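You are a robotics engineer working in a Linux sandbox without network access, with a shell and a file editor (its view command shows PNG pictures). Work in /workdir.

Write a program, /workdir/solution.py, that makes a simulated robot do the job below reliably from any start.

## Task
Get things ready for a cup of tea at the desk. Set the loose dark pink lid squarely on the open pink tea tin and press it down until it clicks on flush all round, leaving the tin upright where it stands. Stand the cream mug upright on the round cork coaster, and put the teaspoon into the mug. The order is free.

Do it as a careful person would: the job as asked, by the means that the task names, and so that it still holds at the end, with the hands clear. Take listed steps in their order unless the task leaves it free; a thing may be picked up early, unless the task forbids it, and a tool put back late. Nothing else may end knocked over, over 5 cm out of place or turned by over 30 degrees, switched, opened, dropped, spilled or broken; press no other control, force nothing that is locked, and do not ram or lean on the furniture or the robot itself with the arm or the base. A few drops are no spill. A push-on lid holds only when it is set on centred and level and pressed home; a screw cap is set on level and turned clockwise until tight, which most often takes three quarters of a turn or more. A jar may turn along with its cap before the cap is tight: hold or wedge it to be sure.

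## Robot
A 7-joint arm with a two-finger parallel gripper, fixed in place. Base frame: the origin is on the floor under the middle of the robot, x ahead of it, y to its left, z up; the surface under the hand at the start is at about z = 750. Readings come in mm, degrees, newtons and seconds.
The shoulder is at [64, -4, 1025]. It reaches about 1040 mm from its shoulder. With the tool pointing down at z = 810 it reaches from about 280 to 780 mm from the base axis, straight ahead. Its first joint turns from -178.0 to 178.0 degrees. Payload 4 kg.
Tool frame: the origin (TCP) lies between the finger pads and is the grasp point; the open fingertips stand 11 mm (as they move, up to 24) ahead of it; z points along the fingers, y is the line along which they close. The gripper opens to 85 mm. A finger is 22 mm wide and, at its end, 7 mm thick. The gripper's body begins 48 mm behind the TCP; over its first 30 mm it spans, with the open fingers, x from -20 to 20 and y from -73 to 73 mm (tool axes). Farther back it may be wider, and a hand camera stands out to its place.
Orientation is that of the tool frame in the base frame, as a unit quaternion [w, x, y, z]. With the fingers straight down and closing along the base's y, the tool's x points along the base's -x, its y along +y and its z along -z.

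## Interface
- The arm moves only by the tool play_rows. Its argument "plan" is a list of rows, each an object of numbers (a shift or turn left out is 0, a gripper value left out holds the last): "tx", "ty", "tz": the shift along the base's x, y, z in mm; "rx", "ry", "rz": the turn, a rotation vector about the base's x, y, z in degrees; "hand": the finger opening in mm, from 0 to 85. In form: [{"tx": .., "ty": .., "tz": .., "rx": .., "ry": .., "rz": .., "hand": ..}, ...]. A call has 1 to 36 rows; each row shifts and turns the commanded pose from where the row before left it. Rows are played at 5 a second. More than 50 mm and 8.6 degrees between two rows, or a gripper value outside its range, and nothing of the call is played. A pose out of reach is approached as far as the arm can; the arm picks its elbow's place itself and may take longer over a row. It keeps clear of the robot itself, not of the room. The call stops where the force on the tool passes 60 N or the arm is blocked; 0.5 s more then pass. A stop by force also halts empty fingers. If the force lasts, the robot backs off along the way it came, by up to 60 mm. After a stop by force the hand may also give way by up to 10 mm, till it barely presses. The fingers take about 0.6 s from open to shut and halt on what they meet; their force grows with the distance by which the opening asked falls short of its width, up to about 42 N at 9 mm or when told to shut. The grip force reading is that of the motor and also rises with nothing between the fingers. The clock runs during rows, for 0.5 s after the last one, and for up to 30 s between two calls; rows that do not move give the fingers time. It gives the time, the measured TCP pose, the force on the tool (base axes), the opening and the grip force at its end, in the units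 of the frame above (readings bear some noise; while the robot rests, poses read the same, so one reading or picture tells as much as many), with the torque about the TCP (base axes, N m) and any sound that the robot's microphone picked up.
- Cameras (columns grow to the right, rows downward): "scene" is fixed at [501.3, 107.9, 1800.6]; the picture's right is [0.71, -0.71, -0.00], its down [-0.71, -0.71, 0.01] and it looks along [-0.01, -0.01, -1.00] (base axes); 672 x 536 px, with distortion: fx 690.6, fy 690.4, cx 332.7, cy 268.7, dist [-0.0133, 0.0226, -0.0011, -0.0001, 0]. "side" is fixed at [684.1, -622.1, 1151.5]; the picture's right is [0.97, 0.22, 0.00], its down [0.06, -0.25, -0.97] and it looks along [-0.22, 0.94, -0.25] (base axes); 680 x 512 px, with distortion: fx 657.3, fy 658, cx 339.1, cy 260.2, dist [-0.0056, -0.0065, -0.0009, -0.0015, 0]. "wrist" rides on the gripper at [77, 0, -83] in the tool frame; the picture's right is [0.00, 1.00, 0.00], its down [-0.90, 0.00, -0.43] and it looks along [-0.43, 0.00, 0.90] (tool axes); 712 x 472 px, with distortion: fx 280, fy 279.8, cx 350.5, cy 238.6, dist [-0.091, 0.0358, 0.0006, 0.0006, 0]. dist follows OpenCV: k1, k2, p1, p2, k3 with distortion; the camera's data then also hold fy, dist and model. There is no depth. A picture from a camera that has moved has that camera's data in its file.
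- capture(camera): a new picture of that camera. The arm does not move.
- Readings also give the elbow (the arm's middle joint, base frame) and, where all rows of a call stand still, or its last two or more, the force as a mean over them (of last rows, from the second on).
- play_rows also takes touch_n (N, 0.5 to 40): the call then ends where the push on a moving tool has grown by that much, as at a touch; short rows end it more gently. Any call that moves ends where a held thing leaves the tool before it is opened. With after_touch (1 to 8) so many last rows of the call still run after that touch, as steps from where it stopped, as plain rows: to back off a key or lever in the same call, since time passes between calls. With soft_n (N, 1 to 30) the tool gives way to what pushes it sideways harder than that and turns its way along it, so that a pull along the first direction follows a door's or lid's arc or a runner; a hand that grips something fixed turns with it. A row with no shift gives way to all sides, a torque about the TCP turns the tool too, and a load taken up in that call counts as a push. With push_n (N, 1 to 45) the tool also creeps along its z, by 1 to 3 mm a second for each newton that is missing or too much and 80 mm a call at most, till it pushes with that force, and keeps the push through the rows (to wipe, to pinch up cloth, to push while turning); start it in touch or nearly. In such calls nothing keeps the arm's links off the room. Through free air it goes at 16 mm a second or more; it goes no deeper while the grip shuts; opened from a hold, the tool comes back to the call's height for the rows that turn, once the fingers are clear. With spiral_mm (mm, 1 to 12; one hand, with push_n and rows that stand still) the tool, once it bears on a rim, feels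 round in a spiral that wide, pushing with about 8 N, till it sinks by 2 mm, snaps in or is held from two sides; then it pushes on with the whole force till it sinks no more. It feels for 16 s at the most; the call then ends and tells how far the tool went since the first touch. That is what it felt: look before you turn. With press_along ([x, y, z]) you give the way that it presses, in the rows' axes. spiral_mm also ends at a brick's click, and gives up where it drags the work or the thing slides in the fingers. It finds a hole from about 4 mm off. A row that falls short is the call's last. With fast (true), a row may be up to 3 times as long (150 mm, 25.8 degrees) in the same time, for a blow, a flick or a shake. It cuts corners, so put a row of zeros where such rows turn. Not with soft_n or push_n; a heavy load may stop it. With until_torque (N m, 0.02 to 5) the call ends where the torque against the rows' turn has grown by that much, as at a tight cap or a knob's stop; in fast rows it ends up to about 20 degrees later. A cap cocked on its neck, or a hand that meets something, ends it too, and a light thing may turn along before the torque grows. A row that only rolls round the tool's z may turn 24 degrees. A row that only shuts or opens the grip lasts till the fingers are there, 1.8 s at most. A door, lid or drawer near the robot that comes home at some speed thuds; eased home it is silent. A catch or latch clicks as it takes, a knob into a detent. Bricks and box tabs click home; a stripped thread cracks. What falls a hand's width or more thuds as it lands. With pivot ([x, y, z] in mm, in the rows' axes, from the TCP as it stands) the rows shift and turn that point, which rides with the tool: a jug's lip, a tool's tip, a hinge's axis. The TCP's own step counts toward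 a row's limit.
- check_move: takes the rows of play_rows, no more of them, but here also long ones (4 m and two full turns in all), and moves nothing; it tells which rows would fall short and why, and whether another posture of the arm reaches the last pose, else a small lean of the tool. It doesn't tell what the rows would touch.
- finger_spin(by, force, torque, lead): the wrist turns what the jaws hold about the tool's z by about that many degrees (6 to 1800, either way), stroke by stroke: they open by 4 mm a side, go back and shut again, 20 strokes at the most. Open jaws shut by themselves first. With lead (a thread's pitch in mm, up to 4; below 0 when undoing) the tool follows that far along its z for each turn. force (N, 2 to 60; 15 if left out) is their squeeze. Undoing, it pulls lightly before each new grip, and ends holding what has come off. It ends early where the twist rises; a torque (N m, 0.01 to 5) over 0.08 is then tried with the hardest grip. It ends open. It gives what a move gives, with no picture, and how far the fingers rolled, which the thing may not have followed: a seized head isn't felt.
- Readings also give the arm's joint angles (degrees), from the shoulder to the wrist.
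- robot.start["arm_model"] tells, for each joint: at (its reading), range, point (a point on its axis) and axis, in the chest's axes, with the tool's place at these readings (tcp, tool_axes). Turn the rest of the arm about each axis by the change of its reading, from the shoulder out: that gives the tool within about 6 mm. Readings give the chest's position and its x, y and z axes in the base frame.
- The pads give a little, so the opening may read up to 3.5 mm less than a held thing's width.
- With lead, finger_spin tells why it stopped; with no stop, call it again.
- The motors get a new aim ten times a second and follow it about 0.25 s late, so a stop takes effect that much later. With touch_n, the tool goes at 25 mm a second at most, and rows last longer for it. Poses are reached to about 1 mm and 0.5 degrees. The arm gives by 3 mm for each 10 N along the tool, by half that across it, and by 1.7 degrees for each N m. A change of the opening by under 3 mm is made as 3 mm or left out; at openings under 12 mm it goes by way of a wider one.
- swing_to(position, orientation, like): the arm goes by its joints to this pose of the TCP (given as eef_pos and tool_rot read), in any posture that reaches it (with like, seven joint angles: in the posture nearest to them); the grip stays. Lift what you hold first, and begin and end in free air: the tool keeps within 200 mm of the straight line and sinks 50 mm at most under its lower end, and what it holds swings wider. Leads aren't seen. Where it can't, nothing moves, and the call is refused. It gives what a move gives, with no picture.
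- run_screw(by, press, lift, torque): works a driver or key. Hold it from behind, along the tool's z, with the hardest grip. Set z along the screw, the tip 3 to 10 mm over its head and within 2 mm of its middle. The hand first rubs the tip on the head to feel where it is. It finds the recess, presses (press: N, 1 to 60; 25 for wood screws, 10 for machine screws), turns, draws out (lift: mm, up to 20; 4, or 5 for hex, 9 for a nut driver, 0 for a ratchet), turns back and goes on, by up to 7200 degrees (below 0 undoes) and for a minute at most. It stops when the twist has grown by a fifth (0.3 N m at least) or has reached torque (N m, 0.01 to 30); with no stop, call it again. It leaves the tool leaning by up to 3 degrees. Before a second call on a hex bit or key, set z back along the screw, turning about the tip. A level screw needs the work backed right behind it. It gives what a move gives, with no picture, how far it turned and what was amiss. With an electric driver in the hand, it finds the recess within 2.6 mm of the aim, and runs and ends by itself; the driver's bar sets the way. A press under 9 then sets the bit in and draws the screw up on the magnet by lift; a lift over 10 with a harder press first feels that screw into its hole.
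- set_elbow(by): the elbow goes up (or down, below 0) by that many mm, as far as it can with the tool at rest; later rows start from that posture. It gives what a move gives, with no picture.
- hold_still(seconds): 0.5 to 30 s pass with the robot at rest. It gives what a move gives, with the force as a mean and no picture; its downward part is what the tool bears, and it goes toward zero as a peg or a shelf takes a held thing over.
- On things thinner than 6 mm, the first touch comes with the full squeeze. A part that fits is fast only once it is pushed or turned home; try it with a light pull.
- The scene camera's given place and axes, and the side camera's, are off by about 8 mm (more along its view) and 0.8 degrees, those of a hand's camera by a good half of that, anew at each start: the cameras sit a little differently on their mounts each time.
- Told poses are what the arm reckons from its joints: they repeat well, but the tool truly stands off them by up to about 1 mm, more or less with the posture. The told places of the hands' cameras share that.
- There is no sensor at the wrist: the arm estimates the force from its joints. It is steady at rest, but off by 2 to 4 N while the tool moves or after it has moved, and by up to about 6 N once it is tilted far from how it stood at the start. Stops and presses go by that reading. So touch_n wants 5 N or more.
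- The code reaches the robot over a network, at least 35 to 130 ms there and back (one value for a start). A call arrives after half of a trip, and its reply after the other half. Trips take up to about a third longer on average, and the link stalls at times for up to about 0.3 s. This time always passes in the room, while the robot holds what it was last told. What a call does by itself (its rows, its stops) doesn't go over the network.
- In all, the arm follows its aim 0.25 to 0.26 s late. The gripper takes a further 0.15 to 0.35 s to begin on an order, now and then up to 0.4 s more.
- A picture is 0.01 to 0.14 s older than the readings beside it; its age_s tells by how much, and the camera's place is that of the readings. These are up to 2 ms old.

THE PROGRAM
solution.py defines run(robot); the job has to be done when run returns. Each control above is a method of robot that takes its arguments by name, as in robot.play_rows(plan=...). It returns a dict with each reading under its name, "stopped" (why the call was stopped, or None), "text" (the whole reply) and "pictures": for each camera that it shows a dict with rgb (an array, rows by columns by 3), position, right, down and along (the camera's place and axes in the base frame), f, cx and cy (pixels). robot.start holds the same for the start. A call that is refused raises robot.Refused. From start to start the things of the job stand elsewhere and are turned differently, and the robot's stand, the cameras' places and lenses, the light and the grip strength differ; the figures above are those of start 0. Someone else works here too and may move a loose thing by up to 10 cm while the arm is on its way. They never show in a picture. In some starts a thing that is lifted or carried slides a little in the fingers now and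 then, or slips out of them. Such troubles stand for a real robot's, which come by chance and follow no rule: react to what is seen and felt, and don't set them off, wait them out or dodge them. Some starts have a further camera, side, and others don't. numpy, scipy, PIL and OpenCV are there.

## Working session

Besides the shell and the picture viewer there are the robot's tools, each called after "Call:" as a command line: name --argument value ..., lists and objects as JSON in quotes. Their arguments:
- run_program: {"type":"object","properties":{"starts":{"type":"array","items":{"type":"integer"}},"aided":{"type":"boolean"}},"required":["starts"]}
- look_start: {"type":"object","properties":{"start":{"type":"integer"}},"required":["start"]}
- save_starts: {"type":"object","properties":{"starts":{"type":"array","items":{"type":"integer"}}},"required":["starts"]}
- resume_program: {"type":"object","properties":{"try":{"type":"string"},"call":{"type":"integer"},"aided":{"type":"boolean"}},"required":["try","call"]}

Start 0 reads:
clock: 0.0
eef_pos: [374.2, 275.1, 1164.8]
tool_rot: [0.0, 0.0, 1.0, 0.0]
force: [0.0, 0.0, 0.0]
torque: [0.0, 0.0, 0.0]
width: 85.2
grip_force: 0.1
joint angles: [40.9, 14.6, -0.1, 67.6, 0.0, 97.8, 139.0]
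elbow: [144.0, 66.0, 1432.1]
chest position: [-0.0, 0.1, 1025.0]
chest axes: [[1.0, 0.0004, 0.0], [-0.0004, 1.0, 0.0], [0.0, 0.0, 1.0]]
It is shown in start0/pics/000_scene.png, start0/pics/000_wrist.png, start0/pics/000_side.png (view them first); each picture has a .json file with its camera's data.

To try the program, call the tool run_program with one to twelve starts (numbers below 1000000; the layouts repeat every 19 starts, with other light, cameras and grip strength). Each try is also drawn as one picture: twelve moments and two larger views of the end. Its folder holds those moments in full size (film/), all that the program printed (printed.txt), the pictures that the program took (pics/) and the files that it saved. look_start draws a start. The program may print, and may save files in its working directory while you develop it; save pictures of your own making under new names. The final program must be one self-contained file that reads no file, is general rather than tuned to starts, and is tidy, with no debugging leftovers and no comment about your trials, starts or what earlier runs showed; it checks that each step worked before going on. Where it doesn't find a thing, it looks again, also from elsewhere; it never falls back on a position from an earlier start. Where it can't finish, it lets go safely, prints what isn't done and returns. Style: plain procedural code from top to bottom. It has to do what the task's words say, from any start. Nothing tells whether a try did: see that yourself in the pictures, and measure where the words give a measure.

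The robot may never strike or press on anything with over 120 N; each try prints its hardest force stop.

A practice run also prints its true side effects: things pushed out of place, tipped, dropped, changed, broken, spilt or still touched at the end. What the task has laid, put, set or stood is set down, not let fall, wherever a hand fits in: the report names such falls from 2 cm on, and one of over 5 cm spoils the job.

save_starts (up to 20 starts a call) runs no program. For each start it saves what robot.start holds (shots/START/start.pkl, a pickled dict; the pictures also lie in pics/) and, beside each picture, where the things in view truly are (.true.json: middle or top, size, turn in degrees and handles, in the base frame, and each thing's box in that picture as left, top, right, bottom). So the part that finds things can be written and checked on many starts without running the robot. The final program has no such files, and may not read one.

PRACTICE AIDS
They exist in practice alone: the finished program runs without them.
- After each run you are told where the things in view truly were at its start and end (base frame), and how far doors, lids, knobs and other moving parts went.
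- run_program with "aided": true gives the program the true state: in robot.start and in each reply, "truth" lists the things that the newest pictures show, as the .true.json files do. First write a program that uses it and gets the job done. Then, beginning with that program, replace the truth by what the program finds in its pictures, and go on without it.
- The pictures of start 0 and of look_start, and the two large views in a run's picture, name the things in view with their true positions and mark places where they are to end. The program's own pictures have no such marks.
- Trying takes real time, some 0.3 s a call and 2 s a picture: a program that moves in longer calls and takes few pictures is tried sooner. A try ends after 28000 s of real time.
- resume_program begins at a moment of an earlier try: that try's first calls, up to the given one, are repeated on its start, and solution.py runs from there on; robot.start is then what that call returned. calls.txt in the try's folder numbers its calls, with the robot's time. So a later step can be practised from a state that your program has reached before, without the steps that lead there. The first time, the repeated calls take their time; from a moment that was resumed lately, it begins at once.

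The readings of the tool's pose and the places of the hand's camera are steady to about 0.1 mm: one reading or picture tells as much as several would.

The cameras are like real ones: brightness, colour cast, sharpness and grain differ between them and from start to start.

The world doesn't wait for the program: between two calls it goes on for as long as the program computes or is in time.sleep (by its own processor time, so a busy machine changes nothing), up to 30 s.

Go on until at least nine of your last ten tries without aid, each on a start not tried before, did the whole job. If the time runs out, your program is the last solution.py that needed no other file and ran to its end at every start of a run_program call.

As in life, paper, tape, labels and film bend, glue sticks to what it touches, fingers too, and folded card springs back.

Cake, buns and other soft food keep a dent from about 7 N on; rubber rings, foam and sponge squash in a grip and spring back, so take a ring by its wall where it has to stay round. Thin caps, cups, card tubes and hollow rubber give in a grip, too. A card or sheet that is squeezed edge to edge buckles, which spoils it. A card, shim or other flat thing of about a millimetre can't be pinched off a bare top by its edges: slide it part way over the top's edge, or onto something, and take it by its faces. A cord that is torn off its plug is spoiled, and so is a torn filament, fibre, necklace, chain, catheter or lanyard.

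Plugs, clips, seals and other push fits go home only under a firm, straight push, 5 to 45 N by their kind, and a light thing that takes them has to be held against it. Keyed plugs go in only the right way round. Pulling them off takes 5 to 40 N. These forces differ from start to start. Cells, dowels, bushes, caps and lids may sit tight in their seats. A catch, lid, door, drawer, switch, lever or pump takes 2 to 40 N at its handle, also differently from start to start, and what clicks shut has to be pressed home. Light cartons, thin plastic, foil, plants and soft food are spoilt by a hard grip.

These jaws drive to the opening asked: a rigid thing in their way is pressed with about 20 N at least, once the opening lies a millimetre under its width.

```bash
cd /workdir; ls -laR . | head -50; cat start0/pics/*.json; nproc; python3 -c "import cv2, scipy, numpy; print(cv2.__version__, scipy.__version__, numpy.__version__)"; pip list 2>/dev/null
```

```text
.:
total 16
drwxr-xr-x  4 agent agent 4096 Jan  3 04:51 .
drwxr-xr-x 22 root  root  4096 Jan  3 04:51 ..
drwxr-xr-x  2 agent agent 4096 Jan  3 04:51 pics
drwxr-xr-x  3 agent agent 4096 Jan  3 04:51 start0

./pics:
total 8
drwxr-xr-x 2 agent agent 4096 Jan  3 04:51 .
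drwxr-xr-x 4 agent agent 4096 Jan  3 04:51 ..

./start0:
total 12
drwxr-xr-x 3 agent agent 4096 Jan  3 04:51 .
drwxr-xr-x 4 agent agent 4096 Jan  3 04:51 ..
drwxr-xr-x 2 agent agent 4096 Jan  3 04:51 pics

./start0/pics:
total 1248
drwxr-xr-x 2 agent agent   4096 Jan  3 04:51 .
drwxr-xr-x 3 agent agent   4096 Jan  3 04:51 ..
-rw-r--r-- 1 agent agent    281 Jan  1  1970 000_scene.json
-rw-r--r-- 1 agent agent 436644 Jan  1  1970 000_scene.png
-rw-r--r-- 1 agent agent    276 Jan  1  1970 000_side.json
-rw-r--r-- 1 agent agent 374233 Jan  1  1970 000_side.png
-rw-r--r-- 1 agent agent    270 Jan  1  1970 000_wrist.json
-rw-r--r-- 1 agent agent 441887 Jan  1  1970 000_wrist.png
{"position": [501.3, 107.9, 1800.6], "right": [0.7074, -0.7068, -0.0008], "down": [-0.7068, -0.7073, 0.0126], "along": [-0.0094, -0.0083, -0.9999], "f": 690.6, "cx": 332.7, "cy": 268.7, "fy": 690.4, "dist": [-0.0133, 0.0226, -0.0011, -0.0001, 0], "model": "radial", "age_s": 0.046}{"position": [684.1, -622.1, 1151.5], "right": [0.9748, 0.2229, 0.0], "down": [0.0568, -0.2483, -0.967], "along": [-0.2155, 0.9427, -0.2547], "f": 657.3, "cx": 339.1, "cy": 260.2, "fy": 658.0, "dist": [-0.0056, -0.0065, -0.0009, -0.0015, 0], "model": "radial", "age_s": 0.018}{"position": [297.4, 274.2, 1247.0], "right": [-0.0005, 1.0, 0.0001], "down": [0.9016, 0.0004, 0.4325], "along": [0.4325, 0.0003, -0.9016], "f": 280.0, "cx": 350.5, "cy": 238.6, "fy": 279.8, "dist": [-0.091, 0.0358, 0.0006, 0.0006, 0], "model": "radial", "age_s": 0.021}2
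4.12.0 1.16.1 2.3.5
```

View /workdir/start0/pics/000_scene.png

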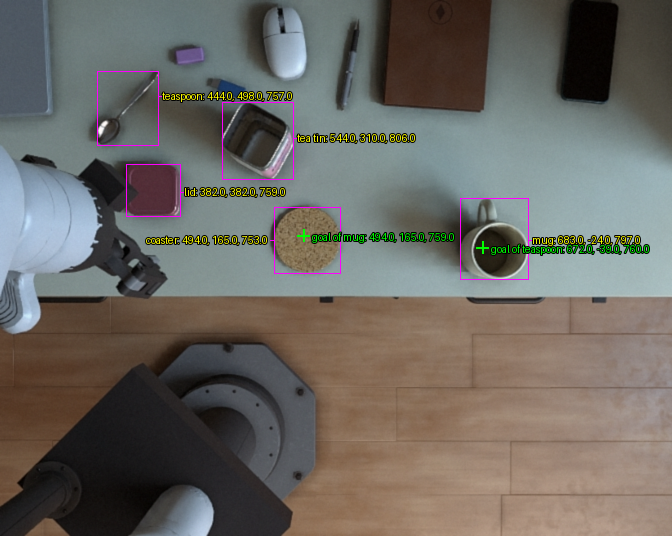

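View /workdir/start0/pics/000_wrist.png

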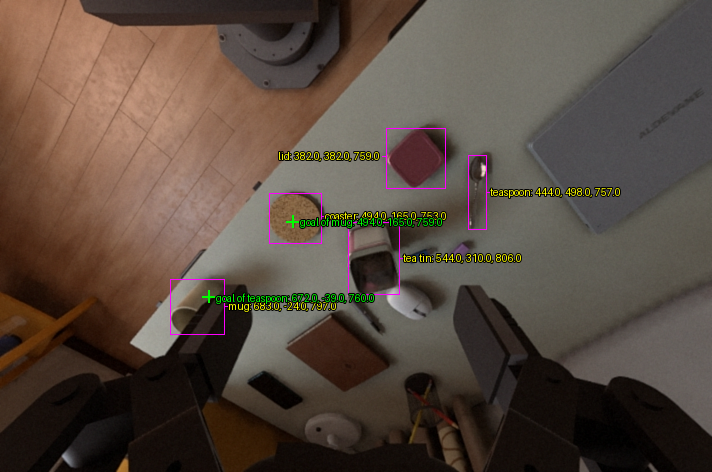

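View /workdir/start0/pics/000_side.png

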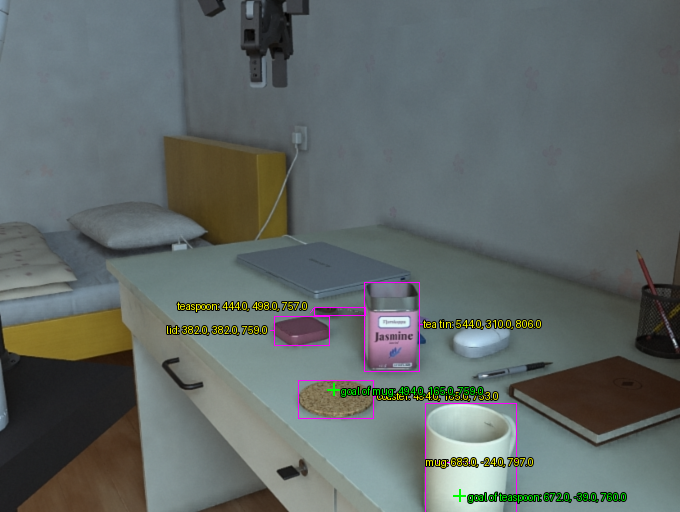

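Call:
save_starts --starts '[0,1,2,3,4,5,6,7,8,9,10,11,12,13,14,15,16,17,18,19]'

```text
shots/0: start.pkl, pics/000_scene.true.json, pics/000_wrist.true.json, pics/000_side.true.json
shots/1: start.pkl, pics/000_scene.true.json, pics/000_wrist.true.json, pics/000_side.true.json
shots/2: start.pkl, pics/000_scene.true.json, pics/000_wrist.true.json, pics/000_side.true.json
shots/3: start.pkl, pics/000_scene.true.json, pics/000_wrist.true.json, pics/000_side.true.json
shots/4: start.pkl, pics/000_scene.true.json, pics/000_wrist.true.json, pics/000_side.true.json
shots/5: start.pkl, pics/000_scene.true.json, pics/000_wrist.true.json, pics/000_side.true.json
shots/6: start.pkl, pics/000_scene.true.json, pics/000_wrist.true.json, pics/000_side.true.json
shots/7: start.pkl, pics/000_scene.true.json, pics/000_wrist.true.json, pics/000_side.true.json
shots/8: start.pkl, pics/000_scene.true.json, pics/000_wrist.true.json, pics/000_side.true.json
shots/9: start.pkl, pics/000_scene.true.json, pics/000_wrist.true.json, pics/000_side.true.json
shots/10: start.pkl, pics/000_scene.true.json, pics/000_wrist.true.json, pics/000_side.true.json
shots/11: start.pkl, pics/000_scene.true.json, pics/000_wrist.true.json, pics/000_side.true.json
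shots/12: start.pkl, pics/000_scene.true.json, pics/000_wrist.true.json, pics/000_side.true.json
shots/13: start.pkl, pics/000_scene.true.json, pics/000_wrist.true.json, pics/000_side.true.json
shots/14: start.pkl, pics/000_scene.true.json, pics/000_wrist.true.json, pics/000_side.true.json
shots/15: start.pkl, pics/000_scene.true.json, pics/000_wrist.true.json, pics/000_side.true.json
shots/16: start.pkl, pics/000_scene.true.json, pics/000_wrist.true.json, pics/000_side.true.json
shots/17: start.pkl, pics/000_scene.true.json, pics/000_wrist.true.json, pics/000_side.true.json
shots/18: start.pkl, pics/000_scene.true.json, pics/000_wrist.true.json, pics/000_side.true.json
shots/19: start.pkl, pics/000_scene.true.json, pics/000_wrist.true.json, pics/000_side.true.json
```

```bash
cd /workdir; ls shots/0 shots/0/pics; cat shots/0/pics/000_scene.true.json; echo; python3 -c "
import pickle
s=pickle.load(open('shots/0/start.pkl','rb'))
for k,v in s.items():
    if k!='pictures': print(k,v)
for k,v in s['pictures'].items():
    print(k,{a:(b if a!='rgb' else b.shape) for a,b in v.items()})
"
```

```text
shots/0:
pics
start.pkl

shots/0/pics:
000_scene.json
000_scene.png
000_scene.true.json
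000_side.json
000_side.png
000_side.true.json
000_wrist.json
000_wrist.png
000_wrist.true.json
{"time_s": 0.0, "things": [{"name": "tea tin", "centre": [544.0, 310.0, 806.0], "size": [74.0, 74.0, 113.0], "yaw": 16.0, "tilt": 0, "foot_top_z": [750.0, 863.0], "box": [222, 102, 293, 179]}, {"name": "mug", "centre": [683.0, -24.0, 797.0], "size": [116.0, 78.0, 95.0], "yaw": 54.0, "tilt": 0, "foot_top_z": [750.0, 845.0], "handles": [[714.0, 19.0, 805.0]], "box": [460, 198, 528, 279]}, {"name": "coaster", "centre": [494.0, 165.0, 753.0], "size": [100.0, 100.0, 6.0], "yaw": 173.0, "tilt": 0, "foot_top_z": [750.0, 756.0], "box": [274, 207, 340, 273]}, {"name": "teaspoon", "centre": [444.0, 498.0, 757.0], "size": [140.0, 29.0, 14.0], "yaw": -173.0, "tilt": 0, "foot_top_z": [750.0, 764.0], "handles": [[463.0, 500.0, 757.0]], "box": [97, 71, 158, 145]}, {"name": "lid", "centre": [382.0, 382.0, 759.0], "size": [82.0, 82.0, 18.0], "yaw": -45.0, "tilt": 0, "foot_top_z": [750.0, 768.0], "box": [126, 164, 180, 216]}]}
stopped None
text clock: 0.0
eef_pos: [374.2, 275.1, 1164.8]
tool_rot: [0.0, 0.0, 1.0, 0.0]
force: [0.0, 0.0, 0.0]
torque: [0.0, 0.0, 0.0]
width: 85.2
grip_force: 0.1
joint angles: [40.9, 14.6, -0.1, 67.6, 0.0, 97.8, 139.0]
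elbow: [144.0, 66.0, 1432.1]
chest position: [-0.0, 0.1, 1025.0]
chest axes: [[1.0, 0.0004, 0.0], [-0.0004, 1.0, 0.0], [0.0, 0.0, 1.0]]
clock 0.0
eef_pos [374.2, 275.1, 1164.8]
tool_rot [0.0, 0.0, 1.0, 0.0]
force [0.0, 0.0, 0.0]
torque [0.0, 0.0, 0.0]
width 85.2
grip_force 0.1
joint angles [40.9, 14.6, -0.1, 67.6, 0.0, 97.8, 139.0]
elbow [144.0, 66.0, 1432.1]
chest position [-0.0, 0.1, 1025.0]
chest axes [[1.0, 0.0004, 0.0], [-0.0004, 1.0, 0.0], [0.0, 0.0, 1.0]]
arm_model {'at': [40.91, 14.63, -0.1, 67.6, 0.03, 97.78, 138.98], 'range': [[-175.0, 175.0], [-126.0, 126.0], [-175.0, 175.0], [2.0, 145.0], [-175.0, 175.0], [-117.0, 117.0], [-175.0, 175.0]], 'point': [[60.0, 0.0, -128.4], [63.5, -4.1, 0.0], [107.9, 25.9, 203.6], [143.8, 65.5, 407.1], [295.5, 205.9, 435.3], [374.6, 274.9, 449.6], [374.4, 275.0, 282.2]], 'axis': [[0.0, 0.0, 1.0], [-0.6549, 0.7557, 0.0], [-0.1909, -0.1654, -0.9676], [-0.6562, 0.7546, 0.0005], [-0.7477, -0.6502, -0.1352], [-0.6562, 0.7546, 0.0], [0.0001, 0.0001, 1.0]], 'slides': [False, False, False, False, False, False, False], 'tcp': [374.4, 275.0, 140.1], 'tool_axes': [[-1.0, 0.0001, 0.0001], [0.0001, 1.0, -0.0001], [-0.0001, -0.0001, -1.0]]}
scene {'position': array([ 501.3,  107.9, 1800.6]), 'right': array([ 0.7074, -0.7068, -0.0008]), 'down': array([-0.7068, -0.7073,  0.0126]), 'along': array([-0.0094, -0.0083, -0.9999]), 'f': 690.6, 'cx': 332.7, 'cy': 268.7, 'fy': 690.4, 'dist': array([-0.0133,  0.0226, -0.0011, -0.0001,  0.    ]), 'model': 'radial', 'age_s': 0.046, 'rgb': (536, 672, 3)}
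wrist {'position': array([ 297.4,  274.2, 1247. ]), 'right': array([-5.e-04,  1.e+00,  1.e-04]), 'down': array([9.016e-01, 4.000e-04, 4.325e-01]), 'along': array([ 4.325e-01,  3.000e-04, -9.016e-01]), 'f': 280.0, 'cx': 350.5, 'cy': 238.6, 'fy': 279.8, 'dist': array([-0.091 ,  0.0358,  0.0006,  0.0006,  0.    ]), 'model': 'radial', 'age_s': 0.021, 'rgb': (472, 712, 3)}
side {'position': array([ 684.1, -622.1, 1151.5]), 'right': array([0.9748, 0.2229, 0.    ]), 'down': array([ 0.0568, -0.2483, -0.967 ]), 'along': array([-0.2155,  0.9427, -0.2547]), 'f': 657.3, 'cx': 339.1, 'cy': 260.2, 'fy': 658.0, 'dist': array([-0.0056, -0.0065, -0.0009, -0.0015,  0.    ]), 'model': 'radial', 'age_s': 0.018, 'rgb': (512, 680, 3)}
```

```bash
cd /workdir; python3 -c "
import pickle,json
for i in range(20):
    s=pickle.load(open(f'shots/{i}/start.pkl','rb'))
    print(i,s['eef_pos'],s['tool_rot'],list(s['pictures']),s['pictures']['scene']['position'],s['pictures']['scene']['along'],s['pictures']['scene']['rgb'].shape,s['pictures']['wrist']['rgb'].shape,s['pictures']['wrist']['f'])
    t=json.load(open(f'shots/{i}/pics/000_scene.true.json'))
    for x in (t if isinstance(t,list) else t['things']): print('    ',x)
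"
```

```text
0 [374.2, 275.1, 1164.8] [0.0, 0.0, 1.0, 0.0] ['scene', 'wrist', 'side'] [ 501.3  107.9 1800.6] [-0.0094 -0.0083 -0.9999] (536, 672, 3) (472, 712, 3) 280.0
     {'name': 'tea tin', 'centre': [544.0, 310.0, 806.0], 'size': [74.0, 74.0, 113.0], 'yaw': 16.0, 'tilt': 0, 'foot_top_z': [750.0, 863.0], 'box': [222, 102, 293, 179]}
     {'name': 'mug', 'centre': [683.0, -24.0, 797.0], 'size': [116.0, 78.0, 95.0], 'yaw': 54.0, 'tilt': 0, 'foot_top_z': [750.0, 845.0], 'handles': [[714.0, 19.0, 805.0]], 'box': [460, 198, 528, 279]}
     {'name': 'coaster', 'centre': [494.0, 165.0, 753.0], 'size': [100.0, 100.0, 6.0], 'yaw': 173.0, 'tilt': 0, 'foot_top_z': [750.0, 756.0], 'box': [274, 207, 340, 273]}
     {'name': 'teaspoon', 'centre': [444.0, 498.0, 757.0], 'size': [140.0, 29.0, 14.0], 'yaw': -173.0, 'tilt': 0, 'foot_top_z': [750.0, 764.0], 'handles': [[463.0, 500.0, 757.0]], 'box': [97, 71, 158, 145]}
     {'name': 'lid', 'centre': [382.0, 382.0, 759.0], 'size': [82.0, 82.0, 18.0], 'yaw': -45.0, 'tilt': 0, 'foot_top_z': [750.0, 768.0], 'box': [126, 164, 180, 216]}
1 [394.0, 236.7, 1136.8] [0.0, 0.0, 1.0, 0.0] ['scene', 'wrist', 'side'] [ 320.7  587.8 1890.6] [ 0.1004 -0.2693 -0.9578] (536, 672, 3) (472, 712, 3) 280.0
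     {'name': 'tea tin', 'centre': [322.0, 358.0, 806.0], 'size': [74.0, 74.0, 113.0], 'yaw': 11.0, 'tilt': 0, 'foot_top_z': [750.0, 863.0], 'box': [346, 292, 380, 331]}
     {'name': 'mug', 'centre': [760.0, 112.0, 797.0], 'size': [116.0, 78.0, 95.0], 'yaw': 83.0, 'tilt': 0, 'foot_top_z': [750.0, 845.0], 'handles': [[766.0, 165.0, 805.0]], 'box': [235, 158, 267, 199]}
     {'name': 'coaster', 'centre': [541.0, 171.0, 753.0], 'size': [100.0, 100.0, 6.0], 'yaw': 70.0, 'tilt': 0, 'foot_top_z': [750.0, 756.0], 'box': [295, 215, 329, 247]}
     {'name': 'teaspoon', 'centre': [207.0, 695.0, 757.0], 'size': [140.0, 29.0, 14.0], 'yaw': 150.0, 'tilt': 0, 'foot_top_z': [750.0, 764.0], 'handles': [[224.0, 686.0, 757.0]], 'box': [341, 433, 380, 482]}
2 [191.6, 418.1, 1074.8] [0.0, -0.001, 1.0, 0.0] ['scene', 'wrist', 'side'] [ 434.   348.3 1844. ] [-0.02   -0.2592 -0.9656] (536, 672, 3) (472, 712, 3) 280.0
     {'name': 'tea tin', 'centre': [281.0, 328.0, 806.0], 'size': [74.0, 74.0, 113.0], 'yaw': -170.0, 'tilt': 0, 'foot_top_z': [750.0, 863.0], 'box': [385, 354, 434, 398]}
     {'name': 'mug', 'centre': [779.0, -91.0, 797.0], 'size': [116.0, 78.0, 95.0], 'yaw': 146.0, 'tilt': 0, 'foot_top_z': [750.0, 845.0], 'handles': [[734.0, -61.0, 805.0]], 'box': [138, 180, 191, 226]}
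     {'name': 'coaster', 'centre': [426.0, 217.0, 753.0], 'size': [100.0, 100.0, 6.0], 'yaw': 94.0, 'tilt': 0, 'foot_top_z': [750.0, 756.0], 'box': [312, 310, 356, 354]}
     {'name': 'teaspoon', 'centre': [471.0, 483.0, 757.0], 'size': [140.0, 29.0, 14.0], 'yaw': 150.0, 'tilt': 0, 'foot_top_z': [750.0, 764.0], 'handles': [[488.0, 473.0, 757.0]], 'box': [293, 444, 353, 479]}
     {'name': 'lid', 'centre': [382.0, 382.0, 759.0], 'size': [82.0, 82.0, 18.0], 'yaw': -45.0, 'tilt': 0, 'foot_top_z': [750.0, 768.0], 'box': [338, 384, 383, 431]}
3 [142.5, 348.0, 1141.5] [0.0, -0.001, 1.0, 0.0] ['scene', 'wrist', 'side'] [ 502.9  134.8 1843.4] [-0.1031  0.0654 -0.9925] (536, 672, 3) (472, 712, 3) 280.0
     {'name': 'tea tin', 'centre': [381.0, 292.0, 806.0], 'size': [74.0, 74.0, 113.0], 'yaw': 115.0, 'tilt': 0, 'foot_top_z': [750.0, 863.0], 'box': [345, 216, 390, 265]}
     {'name': 'mug', 'centre': [706.0, 49.0, 797.0], 'size': [116.0, 78.0, 95.0], 'yaw': -63.0, 'tilt': 0, 'foot_top_z': [750.0, 845.0], 'handles': [[730.0, 1.0, 805.0]], 'box': [336, 398, 376, 453]}
     {'name': 'coaster', 'centre': [605.0, 268.0, 753.0], 'size': [100.0, 100.0, 6.0], 'yaw': 73.0, 'tilt': 0, 'foot_top_z': [750.0, 756.0], 'box': [387, 310, 430, 354]}
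     {'name': 'teaspoon', 'centre': [288.0, 554.0, 757.0], 'size': [140.0, 29.0, 14.0], 'yaw': 96.0, 'tilt': 0, 'foot_top_z': [750.0, 764.0], 'handles': [[291.0, 535.0, 757.0]], 'box': [414, 136, 460, 174]}
4 [459.0, -29.3, 1117.6] [0.0, 0.001, 1.0, 0.0] ['scene', 'wrist', 'side'] [ 690.3  344.1 1948.9] [-0.1877 -0.144  -0.9716] (536, 672, 3) (472, 712, 3) 280.0
     {'name': 'tea tin', 'centre': [477.0, 281.0, 806.0], 'size': [74.0, 74.0, 113.0], 'yaw': 118.0, 'tilt': 0, 'foot_top_z': [750.0, 863.0], 'box': [347, 268, 387, 312]}
     {'name': 'mug', 'centre': [781.0, -96.0, 797.0], 'size': [116.0, 78.0, 95.0], 'yaw': -152.0, 'tilt': 0, 'foot_top_z': [750.0, 845.0], 'handles': [[734.0, -122.0, 805.0]], 'box': [126, 271, 174, 323]}
     {'name': 'coaster', 'centre': [709.0, 172.0, 753.0], 'size': [100.0, 100.0, 6.0], 'yaw': -104.0, 'tilt': 0, 'foot_top_z': [750.0, 756.0], 'box': [246, 323, 289, 367]}
     {'name': 'teaspoon', 'centre': [124.0, 619.0, 757.0], 'size': [140.0, 29.0, 14.0], 'yaw': -50.0, 'tilt': 0, 'foot_top_z': [750.0, 764.0], 'handles': [[112.0, 634.0, 757.0]], 'box': [538, 258, 594, 269]}
5 [400.8, 317.7, 1090.9] [0.0, 0.0, 1.0, 0.0] ['scene', 'wrist', 'side'] [ 576.4  142.9 2249. ] [-0.1116  0.049  -0.9925] (536, 672, 3) (472, 712, 3) 280.0
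     {'name': 'tea tin', 'centre': [469.0, 425.0, 806.0], 'size': [74.0, 74.0, 113.0], 'yaw': -174.0, 'tilt': 0, 'foot_top_z': [750.0, 863.0], 'box': [410, 230, 459, 278]}
     {'name': 'mug', 'centre': [732.0, 73.0, 797.0], 'size': [116.0, 78.0, 95.0], 'yaw': 10.0, 'tilt': 0, 'foot_top_z': [750.0, 845.0], 'handles': [[784.0, 83.0, 805.0]], 'box': [311, 405, 351, 456]}
     {'name': 'coaster', 'centre': [452.0, 255.0, 753.0], 'size': [100.0, 100.0, 6.0], 'yaw': 145.0, 'tilt': 0, 'foot_top_z': [750.0, 756.0], 'box': [337, 260, 381, 303]}
     {'name': 'teaspoon', 'centre': [147.0, 651.0, 757.0], 'size': [140.0, 29.0, 14.0], 'yaw': 168.0, 'tilt': 0, 'foot_top_z': [750.0, 764.0], 'handles': [[166.0, 647.0, 757.0]], 'box': [450, 66, 468, 124]}
     {'name': 'lid', 'centre': [346.0, 488.0, 759.0], 'size': [82.0, 82.0, 18.0], 'yaw': -45.0, 'tilt': 0, 'foot_top_z': [750.0, 768.0], 'box': [419, 180, 453, 219]}
     {'name': 'memory stick', 'centre': [536.0, 518.0, 754.0], 'size': [18.0, 8.0, 52.0], 'yaw': 25.0, 'tilt': 90, 'foot_top_z': [750.0, 758.0], 'box': [469, 259, 489, 280]}
     {'name': 'wide desk drawer key', 'centre': [445.0, 213.0, 685.0], 'handles': [[416.0, 188.0, 685.0]], 'moves': 'turns', 'axis': [-0.71, -0.71, 0.0], 'pivot': [433.0, 204.0, 685.0], 'now': -0.0, 'shut_open': [0.0, 90.0], 'box': [320, 275, 327, 286]}
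     {'name': 'mouse battery cover', 'centre': [630.0, 484.0, 777.0], 'size': [60.0, 60.0, 16.0], 'yaw': -37.0, 'tilt': 0, 'foot_top_z': [768.0, 785.0], 'box': [471, 300, 502, 328]}
6 [297.5, 376.0, 1078.9] [0.0, -0.001, 1.0, 0.0] ['scene', 'wrist', 'side'] [ 905.9   38.  1829.3] [-0.3017  0.0481 -0.9522] (536, 672, 3) (472, 712, 3) 280.0
     {'name': 'tea tin', 'centre': [490.0, 272.0, 806.0], 'size': [74.0, 74.0, 113.0], 'yaw': -163.0, 'tilt': 0, 'foot_top_z': [750.0, 863.0], 'box': [370, 198, 416, 253]}
     {'name': 'mug', 'centre': [902.0, -70.0, 797.0], 'size': [116.0, 78.0, 95.0], 'yaw': 25.0, 'tilt': 0, 'foot_top_z': [750.0, 845.0], 'handles': [[950.0, -47.0, 805.0]], 'box': [237, 409, 283, 466]}
     {'name': 'coaster', 'centre': [583.0, 380.0, 753.0], 'size': [100.0, 100.0, 6.0], 'yaw': -123.0, 'tilt': 0, 'foot_top_z': [750.0, 756.0], 'box': [421, 244, 463, 285]}
     {'name': 'teaspoon', 'centre': [304.0, 453.0, 757.0], 'size': [140.0, 29.0, 14.0], 'yaw': 32.0, 'tilt': 0, 'foot_top_z': [750.0, 764.0], 'handles': [[288.0, 442.0, 757.0]], 'box': [424, 140, 466, 176]}
     {'name': 'lid', 'centre': [452.0, 453.0, 759.0], 'size': [82.0, 82.0, 18.0], 'yaw': -45.0, 'tilt': 0, 'foot_top_z': [750.0, 768.0], 'box': [439, 190, 479, 229]}
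7 [375.6, -25.3, 1129.7] [0.0, 0.0, 1.0, 0.0] ['scene', 'wrist', 'side'] [ 613.6  108.1 1850.5] [-0.0418  0.0756 -0.9963] (536, 672, 3) (472, 712, 3) 280.0
     {'name': 'tea tin', 'centre': [514.0, 335.0, 806.0], 'size': [74.0, 74.0, 113.0], 'yaw': -138.0, 'tilt': 0, 'foot_top_z': [750.0, 863.0], 'box': [317, 158, 362, 213]}
     {'name': 'mug', 'centre': [839.0, 22.0, 797.0], 'size': [116.0, 78.0, 95.0], 'yaw': 171.0, 'tilt': 0, 'foot_top_z': [750.0, 845.0], 'handles': [[786.0, 30.0, 805.0]], 'box': [382, 391, 440, 446]}
     {'name': 'coaster', 'centre': [666.0, 222.0, 753.0], 'size': [100.0, 100.0, 6.0], 'yaw': -146.0, 'tilt': 0, 'foot_top_z': [750.0, 756.0], 'box': [352, 252, 402, 302]}
     {'name': 'teaspoon', 'centre': [378.0, 516.0, 757.0], 'size': [140.0, 29.0, 14.0], 'yaw': -120.0, 'tilt': 0, 'foot_top_z': [750.0, 764.0], 'handles': [[388.0, 533.0, 757.0]], 'box': [295, 69, 354, 104]}
8 [219.2, 306.1, 1132.6] [0.0, -0.001, 1.0, 0.0] ['scene', 'wrist', 'side'] [ 718.1  198.2 1788.9] [-0.254  -0.0534 -0.9657] (536, 672, 3) (472, 712, 3) 280.0
     {'name': 'tea tin', 'centre': [443.0, 360.0, 806.0], 'size': [74.0, 74.0, 113.0], 'yaw': 129.0, 'tilt': 0, 'foot_top_z': [750.0, 863.0], 'box': [428, 243, 493, 308]}
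     {'name': 'mug', 'centre': [745.0, 41.0, 797.0], 'size': [116.0, 78.0, 95.0], 'yaw': 97.0, 'tilt': 0, 'foot_top_z': [750.0, 845.0], 'handles': [[738.0, 94.0, 805.0]], 'box': [205, 381, 278, 432]}
     {'name': 'coaster', 'centre': [587.0, 238.0, 753.0], 'size': [100.0, 100.0, 6.0], 'yaw': -149.0, 'tilt': 0, 'foot_top_z': [750.0, 756.0], 'box': [347, 318, 402, 372]}
     {'name': 'teaspoon', 'centre': [305.0, 445.0, 757.0], 'size': [140.0, 29.0, 14.0], 'yaw': -23.0, 'tilt': 0, 'foot_top_z': [750.0, 764.0], 'handles': [[287.0, 452.0, 757.0]], 'box': [488, 196, 527, 252]}
9 [431.4, 93.5, 1076.8] [0.0, 0.0, 1.0, 0.0] ['scene', 'wrist', 'side'] [ 907.9  207.9 1874.6] [-0.372  -0.0891 -0.9239] (536, 672, 3) (472, 712, 3) 280.0
     {'name': 'tea tin', 'centre': [417.0, 276.0, 806.0], 'size': [74.0, 74.0, 113.0], 'yaw': 106.0, 'tilt': 0, 'foot_top_z': [750.0, 863.0], 'box': [400, 227, 448, 286]}
     {'name': 'mug', 'centre': [822.0, -127.0, 797.0], 'size': [116.0, 78.0, 95.0], 'yaw': 170.0, 'tilt': 0, 'foot_top_z': [750.0, 845.0], 'handles': [[770.0, -118.0, 805.0]], 'box': [121, 384, 180, 451]}
     {'name': 'coaster', 'centre': [641.0, 225.0, 753.0], 'size': [100.0, 100.0, 6.0], 'yaw': -88.0, 'tilt': 0, 'foot_top_z': [750.0, 756.0], 'box': [346, 342, 398, 395]}
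     {'name': 'teaspoon', 'centre': [444.0, 594.0, 757.0], 'size': [140.0, 29.0, 14.0], 'yaw': -29.0, 'tilt': 0, 'foot_top_z': [750.0, 764.0], 'handles': [[427.0, 604.0, 757.0]], 'box': [555, 289, 596, 340]}
     {'name': 'wide desk drawer key', 'centre': [480.0, 178.0, 685.0], 'handles': [[452.0, 152.0, 685.0]], 'moves': 'turns', 'axis': [-0.71, -0.71, 0.0], 'pivot': [468.0, 168.0, 685.0], 'now': -0.0, 'shut_open': [0.0, 90.0]}
10 [336.9, 313.4, 1103.2] [0.0, 0.0, 1.0, 0.0] ['scene', 'wrist', 'side'] [ 645.8  381.9 1948.6] [-0.166  -0.2192 -0.9615] (536, 672, 3) (472, 712, 3) 280.0
     {'name': 'tea tin', 'centre': [454.0, 331.0, 806.0], 'size': [74.0, 74.0, 113.0], 'yaw': 64.0, 'tilt': 0, 'foot_top_z': [750.0, 863.0], 'box': [367, 315, 411, 360]}
     {'name': 'mug', 'centre': [889.0, 37.0, 797.0], 'size': [116.0, 78.0, 95.0], 'yaw': -35.0, 'tilt': 0, 'foot_top_z': [750.0, 845.0], 'handles': [[933.0, 6.0, 805.0]], 'box': [116, 331, 178, 371]}
     {'name': 'coaster', 'centre': [620.0, 84.0, 753.0], 'size': [100.0, 100.0, 6.0], 'yaw': 126.0, 'tilt': 0, 'foot_top_z': [750.0, 756.0], 'box': [241, 279, 284, 322]}
     {'name': 'teaspoon', 'centre': [138.0, 561.0, 757.0], 'size': [140.0, 29.0, 14.0], 'yaw': -19.0, 'tilt': 0, 'foot_top_z': [750.0, 764.0], 'handles': [[120.0, 567.0, 757.0]], 'box': [530, 326, 585, 350]}
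     {'name': 'lid', 'centre': [382.0, 453.0, 759.0], 'size': [82.0, 82.0, 18.0], 'yaw': -45.0, 'tilt': 0, 'foot_top_z': [750.0, 768.0], 'box': [427, 346, 464, 384]}
11 [448.0, -102.7, 1123.1] [0.0, 0.0, 1.0, 0.0] ['scene', 'wrist', 'side'] [ 796.4  317.  1831.6] [-0.2934 -0.2041 -0.934 ] (536, 672, 3) (472, 712, 3) 280.0
     {'name': 'tea tin', 'centre': [557.0, 359.0, 806.0], 'size': [74.0, 74.0, 113.0], 'yaw': 117.0, 'tilt': 0, 'foot_top_z': [750.0, 863.0], 'box': [419, 369, 479, 432]}
     {'name': 'mug', 'centre': [790.0, -58.0, 797.0], 'size': [116.0, 78.0, 95.0], 'yaw': -35.0, 'tilt': 0, 'foot_top_z': [750.0, 845.0], 'handles': [[834.0, -89.0, 805.0]], 'box': [116, 340, 194, 398]}
     {'name': 'coaster', 'centre': [554.0, 172.0, 753.0], 'size': [100.0, 100.0, 6.0], 'yaw': -7.0, 'tilt': 0, 'foot_top_z': [750.0, 756.0], 'box': [322, 316, 380, 372]}
     {'name': 'teaspoon', 'centre': [421.0, 555.0, 757.0], 'size': [140.0, 29.0, 14.0], 'yaw': 41.0, 'tilt': 0, 'foot_top_z': [750.0, 764.0], 'handles': [[407.0, 542.0, 757.0]], 'box': [572, 365, 603, 449]}
12 [285.2, 245.7, 1153.0] [0.0, -0.001, 1.0, 0.0] ['scene', 'wrist', 'side'] [ 541.5  404.7 1976.5] [-0.06   -0.1763 -0.9825] (536, 672, 3) (472, 712, 3) 280.0
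     {'name': 'tea tin', 'centre': [553.0, 364.0, 806.0], 'size': [74.0, 74.0, 113.0], 'yaw': -77.0, 'tilt': 0, 'foot_top_z': [750.0, 863.0], 'box': [301, 328, 347, 375]}
     {'name': 'mug', 'centre': [803.0, -34.0, 797.0], 'size': [116.0, 78.0, 95.0], 'yaw': -19.0, 'tilt': 0, 'foot_top_z': [750.0, 845.0], 'handles': [[854.0, -51.0, 805.0]], 'box': [129, 194, 188, 240]}
     {'name': 'coaster', 'centre': [601.0, 187.0, 753.0], 'size': [100.0, 100.0, 6.0], 'yaw': -103.0, 'tilt': 0, 'foot_top_z': [750.0, 756.0], 'box': [256, 263, 301, 307]}
     {'name': 'teaspoon', 'centre': [198.0, 712.0, 757.0], 'size': [140.0, 29.0, 14.0], 'yaw': 97.0, 'tilt': 0, 'foot_top_z': [750.0, 764.0], 'handles': [[201.0, 693.0, 757.0]], 'box': [519, 423, 558, 486]}
13 [459.5, 25.3, 1120.8] [0.0, 0.0, 1.0, 0.0] ['scene', 'wrist', 'side'] [ 255.3  274.1 1882. ] [ 0.202  -0.0628 -0.9774] (536, 672, 3) (472, 712, 3) 280.0
     {'name': 'tea tin', 'centre': [405.0, 350.0, 806.0], 'size': [74.0, 74.0, 113.0], 'yaw': 126.0, 'tilt': 0, 'foot_top_z': [750.0, 863.0], 'box': [255, 292, 304, 341]}
     {'name': 'mug', 'centre': [682.0, 68.0, 797.0], 'size': [116.0, 78.0, 95.0], 'yaw': 133.0, 'tilt': 0, 'foot_top_z': [750.0, 845.0], 'handles': [[645.0, 107.0, 805.0]], 'box': [350, 134, 387, 186]}
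     {'name': 'coaster', 'centre': [516.0, 217.0, 753.0], 'size': [100.0, 100.0, 6.0], 'yaw': -88.0, 'tilt': 0, 'foot_top_z': [750.0, 756.0], 'box': [303, 235, 347, 278]}
     {'name': 'teaspoon', 'centre': [235.0, 638.0, 757.0], 'size': [140.0, 29.0, 14.0], 'yaw': -60.0, 'tilt': 0, 'foot_top_z': [750.0, 764.0], 'handles': [[225.0, 655.0, 757.0]], 'box': [154, 411, 201, 463]}
14 [435.6, 147.4, 1126.9] [0.0, -0.001, 1.0, 0.0] ['scene', 'wrist', 'side'] [ 630.6  242.6 1812.6] [-0.1283  0.0072 -0.9917] (536, 672, 3) (472, 712, 3) 280.0
     {'name': 'tea tin', 'centre': [421.0, 311.0, 806.0], 'size': [74.0, 74.0, 113.0], 'yaw': -145.0, 'tilt': 0, 'foot_top_z': [750.0, 863.0], 'box': [332, 194, 383, 253]}
     {'name': 'mug', 'centre': [779.0, 119.0, 797.0], 'size': [116.0, 78.0, 95.0], 'yaw': -85.0, 'tilt': 0, 'foot_top_z': [750.0, 845.0], 'handles': [[784.0, 66.0, 805.0]], 'box': [235, 393, 298, 444]}
     {'name': 'coaster', 'centre': [585.0, 340.0, 753.0], 'size': [100.0, 100.0, 6.0], 'yaw': -172.0, 'tilt': 0, 'foot_top_z': [750.0, 756.0], 'box': [350, 285, 400, 335]}
     {'name': 'teaspoon', 'centre': [484.0, 592.0, 757.0], 'size': [140.0, 29.0, 14.0], 'yaw': -166.0, 'tilt': 0, 'foot_top_z': [750.0, 764.0], 'handles': [[503.0, 597.0, 757.0]], 'box': [480, 220, 507, 285]}
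15 [420.3, 186.5, 1075.6] [0.0, -0.001, 1.0, 0.0] ['scene', 'wrist', 'side'] [ 291.6  549.7 1897.6] [ 0.1421 -0.3061 -0.9413] (536, 672, 3) (472, 712, 3) 280.0
     {'name': 'tea tin', 'centre': [561.0, 248.0, 806.0], 'size': [74.0, 74.0, 113.0], 'yaw': -62.0, 'tilt': 0, 'foot_top_z': [750.0, 863.0], 'box': [268, 250, 300, 291]}
     {'name': 'mug', 'centre': [822.0, -3.0, 797.0], 'size': [116.0, 78.0, 95.0], 'yaw': 55.0, 'tilt': 0, 'foot_top_z': [750.0, 845.0], 'handles': [[853.0, 40.0, 805.0]], 'box': [226, 142, 265, 181]}
     {'name': 'coaster', 'centre': [467.0, 166.0, 753.0], 'size': [100.0, 100.0, 6.0], 'yaw': 151.0, 'tilt': 0, 'foot_top_z': [750.0, 756.0], 'box': [312, 249, 346, 282]}
     {'name': 'teaspoon', 'centre': [77.0, 565.0, 757.0], 'size': [140.0, 29.0, 14.0], 'yaw': 49.0, 'tilt': 0, 'foot_top_z': [750.0, 764.0], 'handles': [[64.0, 550.0, 757.0]], 'box': [381, 453, 432, 483]}
     {'name': 'wide desk drawer key', 'centre': [410.0, 178.0, 685.0], 'handles': [[381.0, 152.0, 685.0]], 'moves': 'turns', 'axis': [-0.71, -0.71, 0.0], 'pivot': [397.0, 168.0, 685.0], 'now': -0.0, 'shut_open': [0.0, 90.0]}
     {'name': 'lid', 'centre': [311.0, 453.0, 759.0], 'size': [82.0, 82.0, 18.0], 'yaw': -45.0, 'tilt': 0, 'foot_top_z': [750.0, 768.0], 'box': [321, 365, 355, 401]}
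     {'name': 'pen', 'centre': [657.0, 375.0, 755.0], 'size': [142.0, 12.0, 10.0], 'yaw': 35.0, 'tilt': 0, 'foot_top_z': [750.0, 760.0], 'box': [209, 297, 261, 308]}
     {'name': 'mouse battery cover', 'centre': [594.0, 449.0, 777.0], 'size': [60.0, 60.0, 16.0], 'yaw': -37.0, 'tilt': 0, 'foot_top_z': [768.0, 785.0], 'box': [226, 324, 253, 351]}
     {'name': 'memory stick', 'centre': [501.0, 482.0, 754.0], 'size': [18.0, 8.0, 52.0], 'yaw': 25.0, 'tilt': 90, 'foot_top_z': [750.0, 758.0], 'box': [264, 353, 271, 373]}
16 [350.2, 138.3, 1150.8] [0.0, -0.001, 1.0, 0.0] ['scene', 'wrist', 'side'] [ 658.2  301.6 1899.8] [-0.0777 -0.1384 -0.9873] (536, 672, 3) (472, 712, 3) 280.0
     {'name': 'tea tin', 'centre': [397.0, 342.0, 806.0], 'size': [74.0, 74.0, 113.0], 'yaw': -79.0, 'tilt': 0, 'foot_top_z': [750.0, 863.0], 'box': [428, 285, 489, 338]}
     {'name': 'mug', 'centre': [883.0, -48.0, 797.0], 'size': [116.0, 78.0, 95.0], 'yaw': -37.0, 'tilt': 0, 'foot_top_z': [750.0, 845.0], 'handles': [[926.0, -80.0, 805.0]], 'box': [112, 235, 178, 283]}
     {'name': 'coaster', 'centre': [723.0, 65.0, 753.0], 'size': [100.0, 100.0, 6.0], 'yaw': -56.0, 'tilt': 0, 'foot_top_z': [750.0, 756.0], 'box': [222, 249, 271, 297]}
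     {'name': 'teaspoon', 'centre': [486.0, 568.0, 757.0], 'size': [140.0, 29.0, 14.0], 'yaw': 129.0, 'tilt': 0, 'foot_top_z': [750.0, 764.0], 'handles': [[498.0, 553.0, 757.0]], 'box': [438, 422, 507, 454]}
17 [485.2, 3.5, 1061.8] [0.0, 0.0, 1.0, 0.001] ['scene', 'wrist', 'side'] [ 661.2  119.5 1883.3] [-0.1105 -0.165  -0.9801] (536, 672, 3) (472, 712, 3) 280.0
     {'name': 'tea tin', 'centre': [603.0, 154.0, 806.0], 'size': [74.0, 74.0, 113.0], 'yaw': 92.0, 'tilt': 0, 'foot_top_z': [750.0, 863.0], 'box': [348, 334, 392, 378]}
     {'name': 'mug', 'centre': [646.0, -340.0, 797.0], 'size': [116.0, 78.0, 95.0], 'yaw': -102.0, 'tilt': 0, 'foot_top_z': [750.0, 845.0], 'handles': [[635.0, -392.0, 805.0]], 'box': [218, 171, 258, 222]}
     {'name': 'coaster', 'centre': [524.0, 43.0, 753.0], 'size': [100.0, 100.0, 6.0], 'yaw': 13.0, 'tilt': 0, 'foot_top_z': [750.0, 756.0], 'box': [347, 278, 389, 319]}
     {'name': 'teaspoon', 'centre': [593.0, 441.0, 757.0], 'size': [140.0, 29.0, 14.0], 'yaw': -167.0, 'tilt': 0, 'foot_top_z': [750.0, 764.0], 'handles': [[612.0, 445.0, 757.0]], 'box': [424, 436, 466, 484]}
     {'name': 'wide desk drawer key', 'centre': [465.0, 86.0, 685.0], 'handles': [[427.0, 88.0, 685.0]], 'moves': 'turns', 'axis': [-1.0, 0.0, 0.0], 'pivot': [450.0, 88.0, 685.0], 'now': -0.0, 'shut_open': [0.0, 90.0]}
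     {'name': 'pen', 'centre': [780.0, 50.0, 755.0], 'size': [142.0, 12.0, 10.0], 'yaw': -10.0, 'tilt': 0, 'foot_top_z': [750.0, 760.0], 'box': [253, 349, 309, 376]}
     {'name': 'mouse battery cover', 'centre': [788.0, 147.0, 777.0], 'size': [60.0, 60.0, 16.0], 'yaw': -82.0, 'tilt': 0, 'foot_top_z': [768.0, 785.0], 'box': [282, 386, 314, 419]}
18 [424.8, -64.3, 1161.9] [0.001, 0.0, 1.0, 0.0] ['scene', 'wrist', 'side'] [ 269.   276.5 1736. ] [ 0.2818 -0.1533 -0.9471] (536, 672, 3) (472, 712, 3) 280.0
     {'name': 'tea tin', 'centre': [502.0, 188.0, 806.0], 'size': [74.0, 74.0, 113.0], 'yaw': -116.0, 'tilt': 0, 'foot_top_z': [750.0, 863.0], 'box': [289, 279, 332, 333]}
     {'name': 'mug', 'centre': [715.0, 111.0, 797.0], 'size': [116.0, 78.0, 95.0], 'yaw': -157.0, 'tilt': 0, 'foot_top_z': [750.0, 845.0], 'handles': [[666.0, 90.0, 805.0]], 'box': [267, 167, 320, 221]}
     {'name': 'coaster', 'centre': [602.0, 258.0, 753.0], 'size': [100.0, 100.0, 6.0], 'yaw': -47.0, 'tilt': 0, 'foot_top_z': [750.0, 756.0], 'box': [233, 263, 284, 311]}
     {'name': 'teaspoon', 'centre': [329.0, 340.0, 757.0], 'size': [140.0, 29.0, 14.0], 'yaw': 112.0, 'tilt': 0, 'foot_top_z': [750.0, 764.0], 'handles': [[336.0, 322.0, 757.0]], 'box': [255, 402, 309, 466]}
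19 [371.0, 62.3, 1164.8] [0.0, -0.001, 1.0, 0.0] ['scene', 'wrist', 'side'] [ 487.2  389.9 1774.6] [-0.0019 -0.2805 -0.9598] (536, 672, 3) (472, 712, 3) 280.0
     {'name': 'tea tin', 'centre': [544.0, 310.0, 806.0], 'size': [74.0, 74.0, 113.0], 'yaw': 16.0, 'tilt': 0, 'foot_top_z': [750.0, 863.0], 'box': [281, 338, 329, 389]}
     {'name': 'mug', 'centre': [683.0, -24.0, 797.0], 'size': [116.0, 78.0, 95.0], 'yaw': 54.0, 'tilt': 0, 'foot_top_z': [750.0, 845.0], 'handles': [[714.0, 19.0, 805.0]], 'box': [221, 171, 267, 225]}
     {'name': 'coaster', 'centre': [494.0, 165.0, 753.0], 'size': [100.0, 100.0, 6.0], 'yaw': 173.0, 'tilt': 0, 'foot_top_z': [750.0, 756.0], 'box': [307, 273, 356, 320]}
     {'name': 'teaspoon', 'centre': [444.0, 498.0, 757.0], 'size': [140.0, 29.0, 14.0], 'yaw': -173.0, 'tilt': 0, 'foot_top_z': [750.0, 764.0], 'handles': [[463.0, 500.0, 757.0]], 'box': [323, 455, 395, 473]}
```

```bash
cd /workdir; mkdir -p v; cat > mont.py <<'E'
import cv2,numpy as np,sys
def mont(ims,cols,w=None):
    h0,w0=ims[0].shape[:2]
    if w: h0=int(h0*w/w0); w0=w
    ims=[cv2.resize(i,(w0,h0),interpolation=cv2.INTER_AREA) for i in ims]
    while len(ims)%cols: ims.append(np.zeros_like(ims[0]))
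    return np.vstack([np.hstack(ims[i:i+cols]) for i in range(0,len(ims),cols)])
if __name__=='__main__':
    out,cols,w=sys.argv[1],int(sys.argv[2]),int(sys.argv[3])
    ims=[]
    for f in sys.argv[4:]:
        i=cv2.imread(f); cv2.putText(i,f[-30:],(5,20),0,0.6,(0,255,255),2); ims.append(i)
    cv2.imwrite(out,mont(ims,cols,w))
E
python3 mont.py v/sc1.png 3 640 shots/{1..9}/pics/000_scene.png; python3 mont.py v/sc2.png 3 640 shots/{10..18}/pics/000_scene.png; python3 mont.py v/wr1.png 3 640 shots/{1..12}/pics/000_wrist.png;python3 mont.py v/si1.png 3 640 shots/{1..9}/pics/000_side.png
```

```text
(no output)
```

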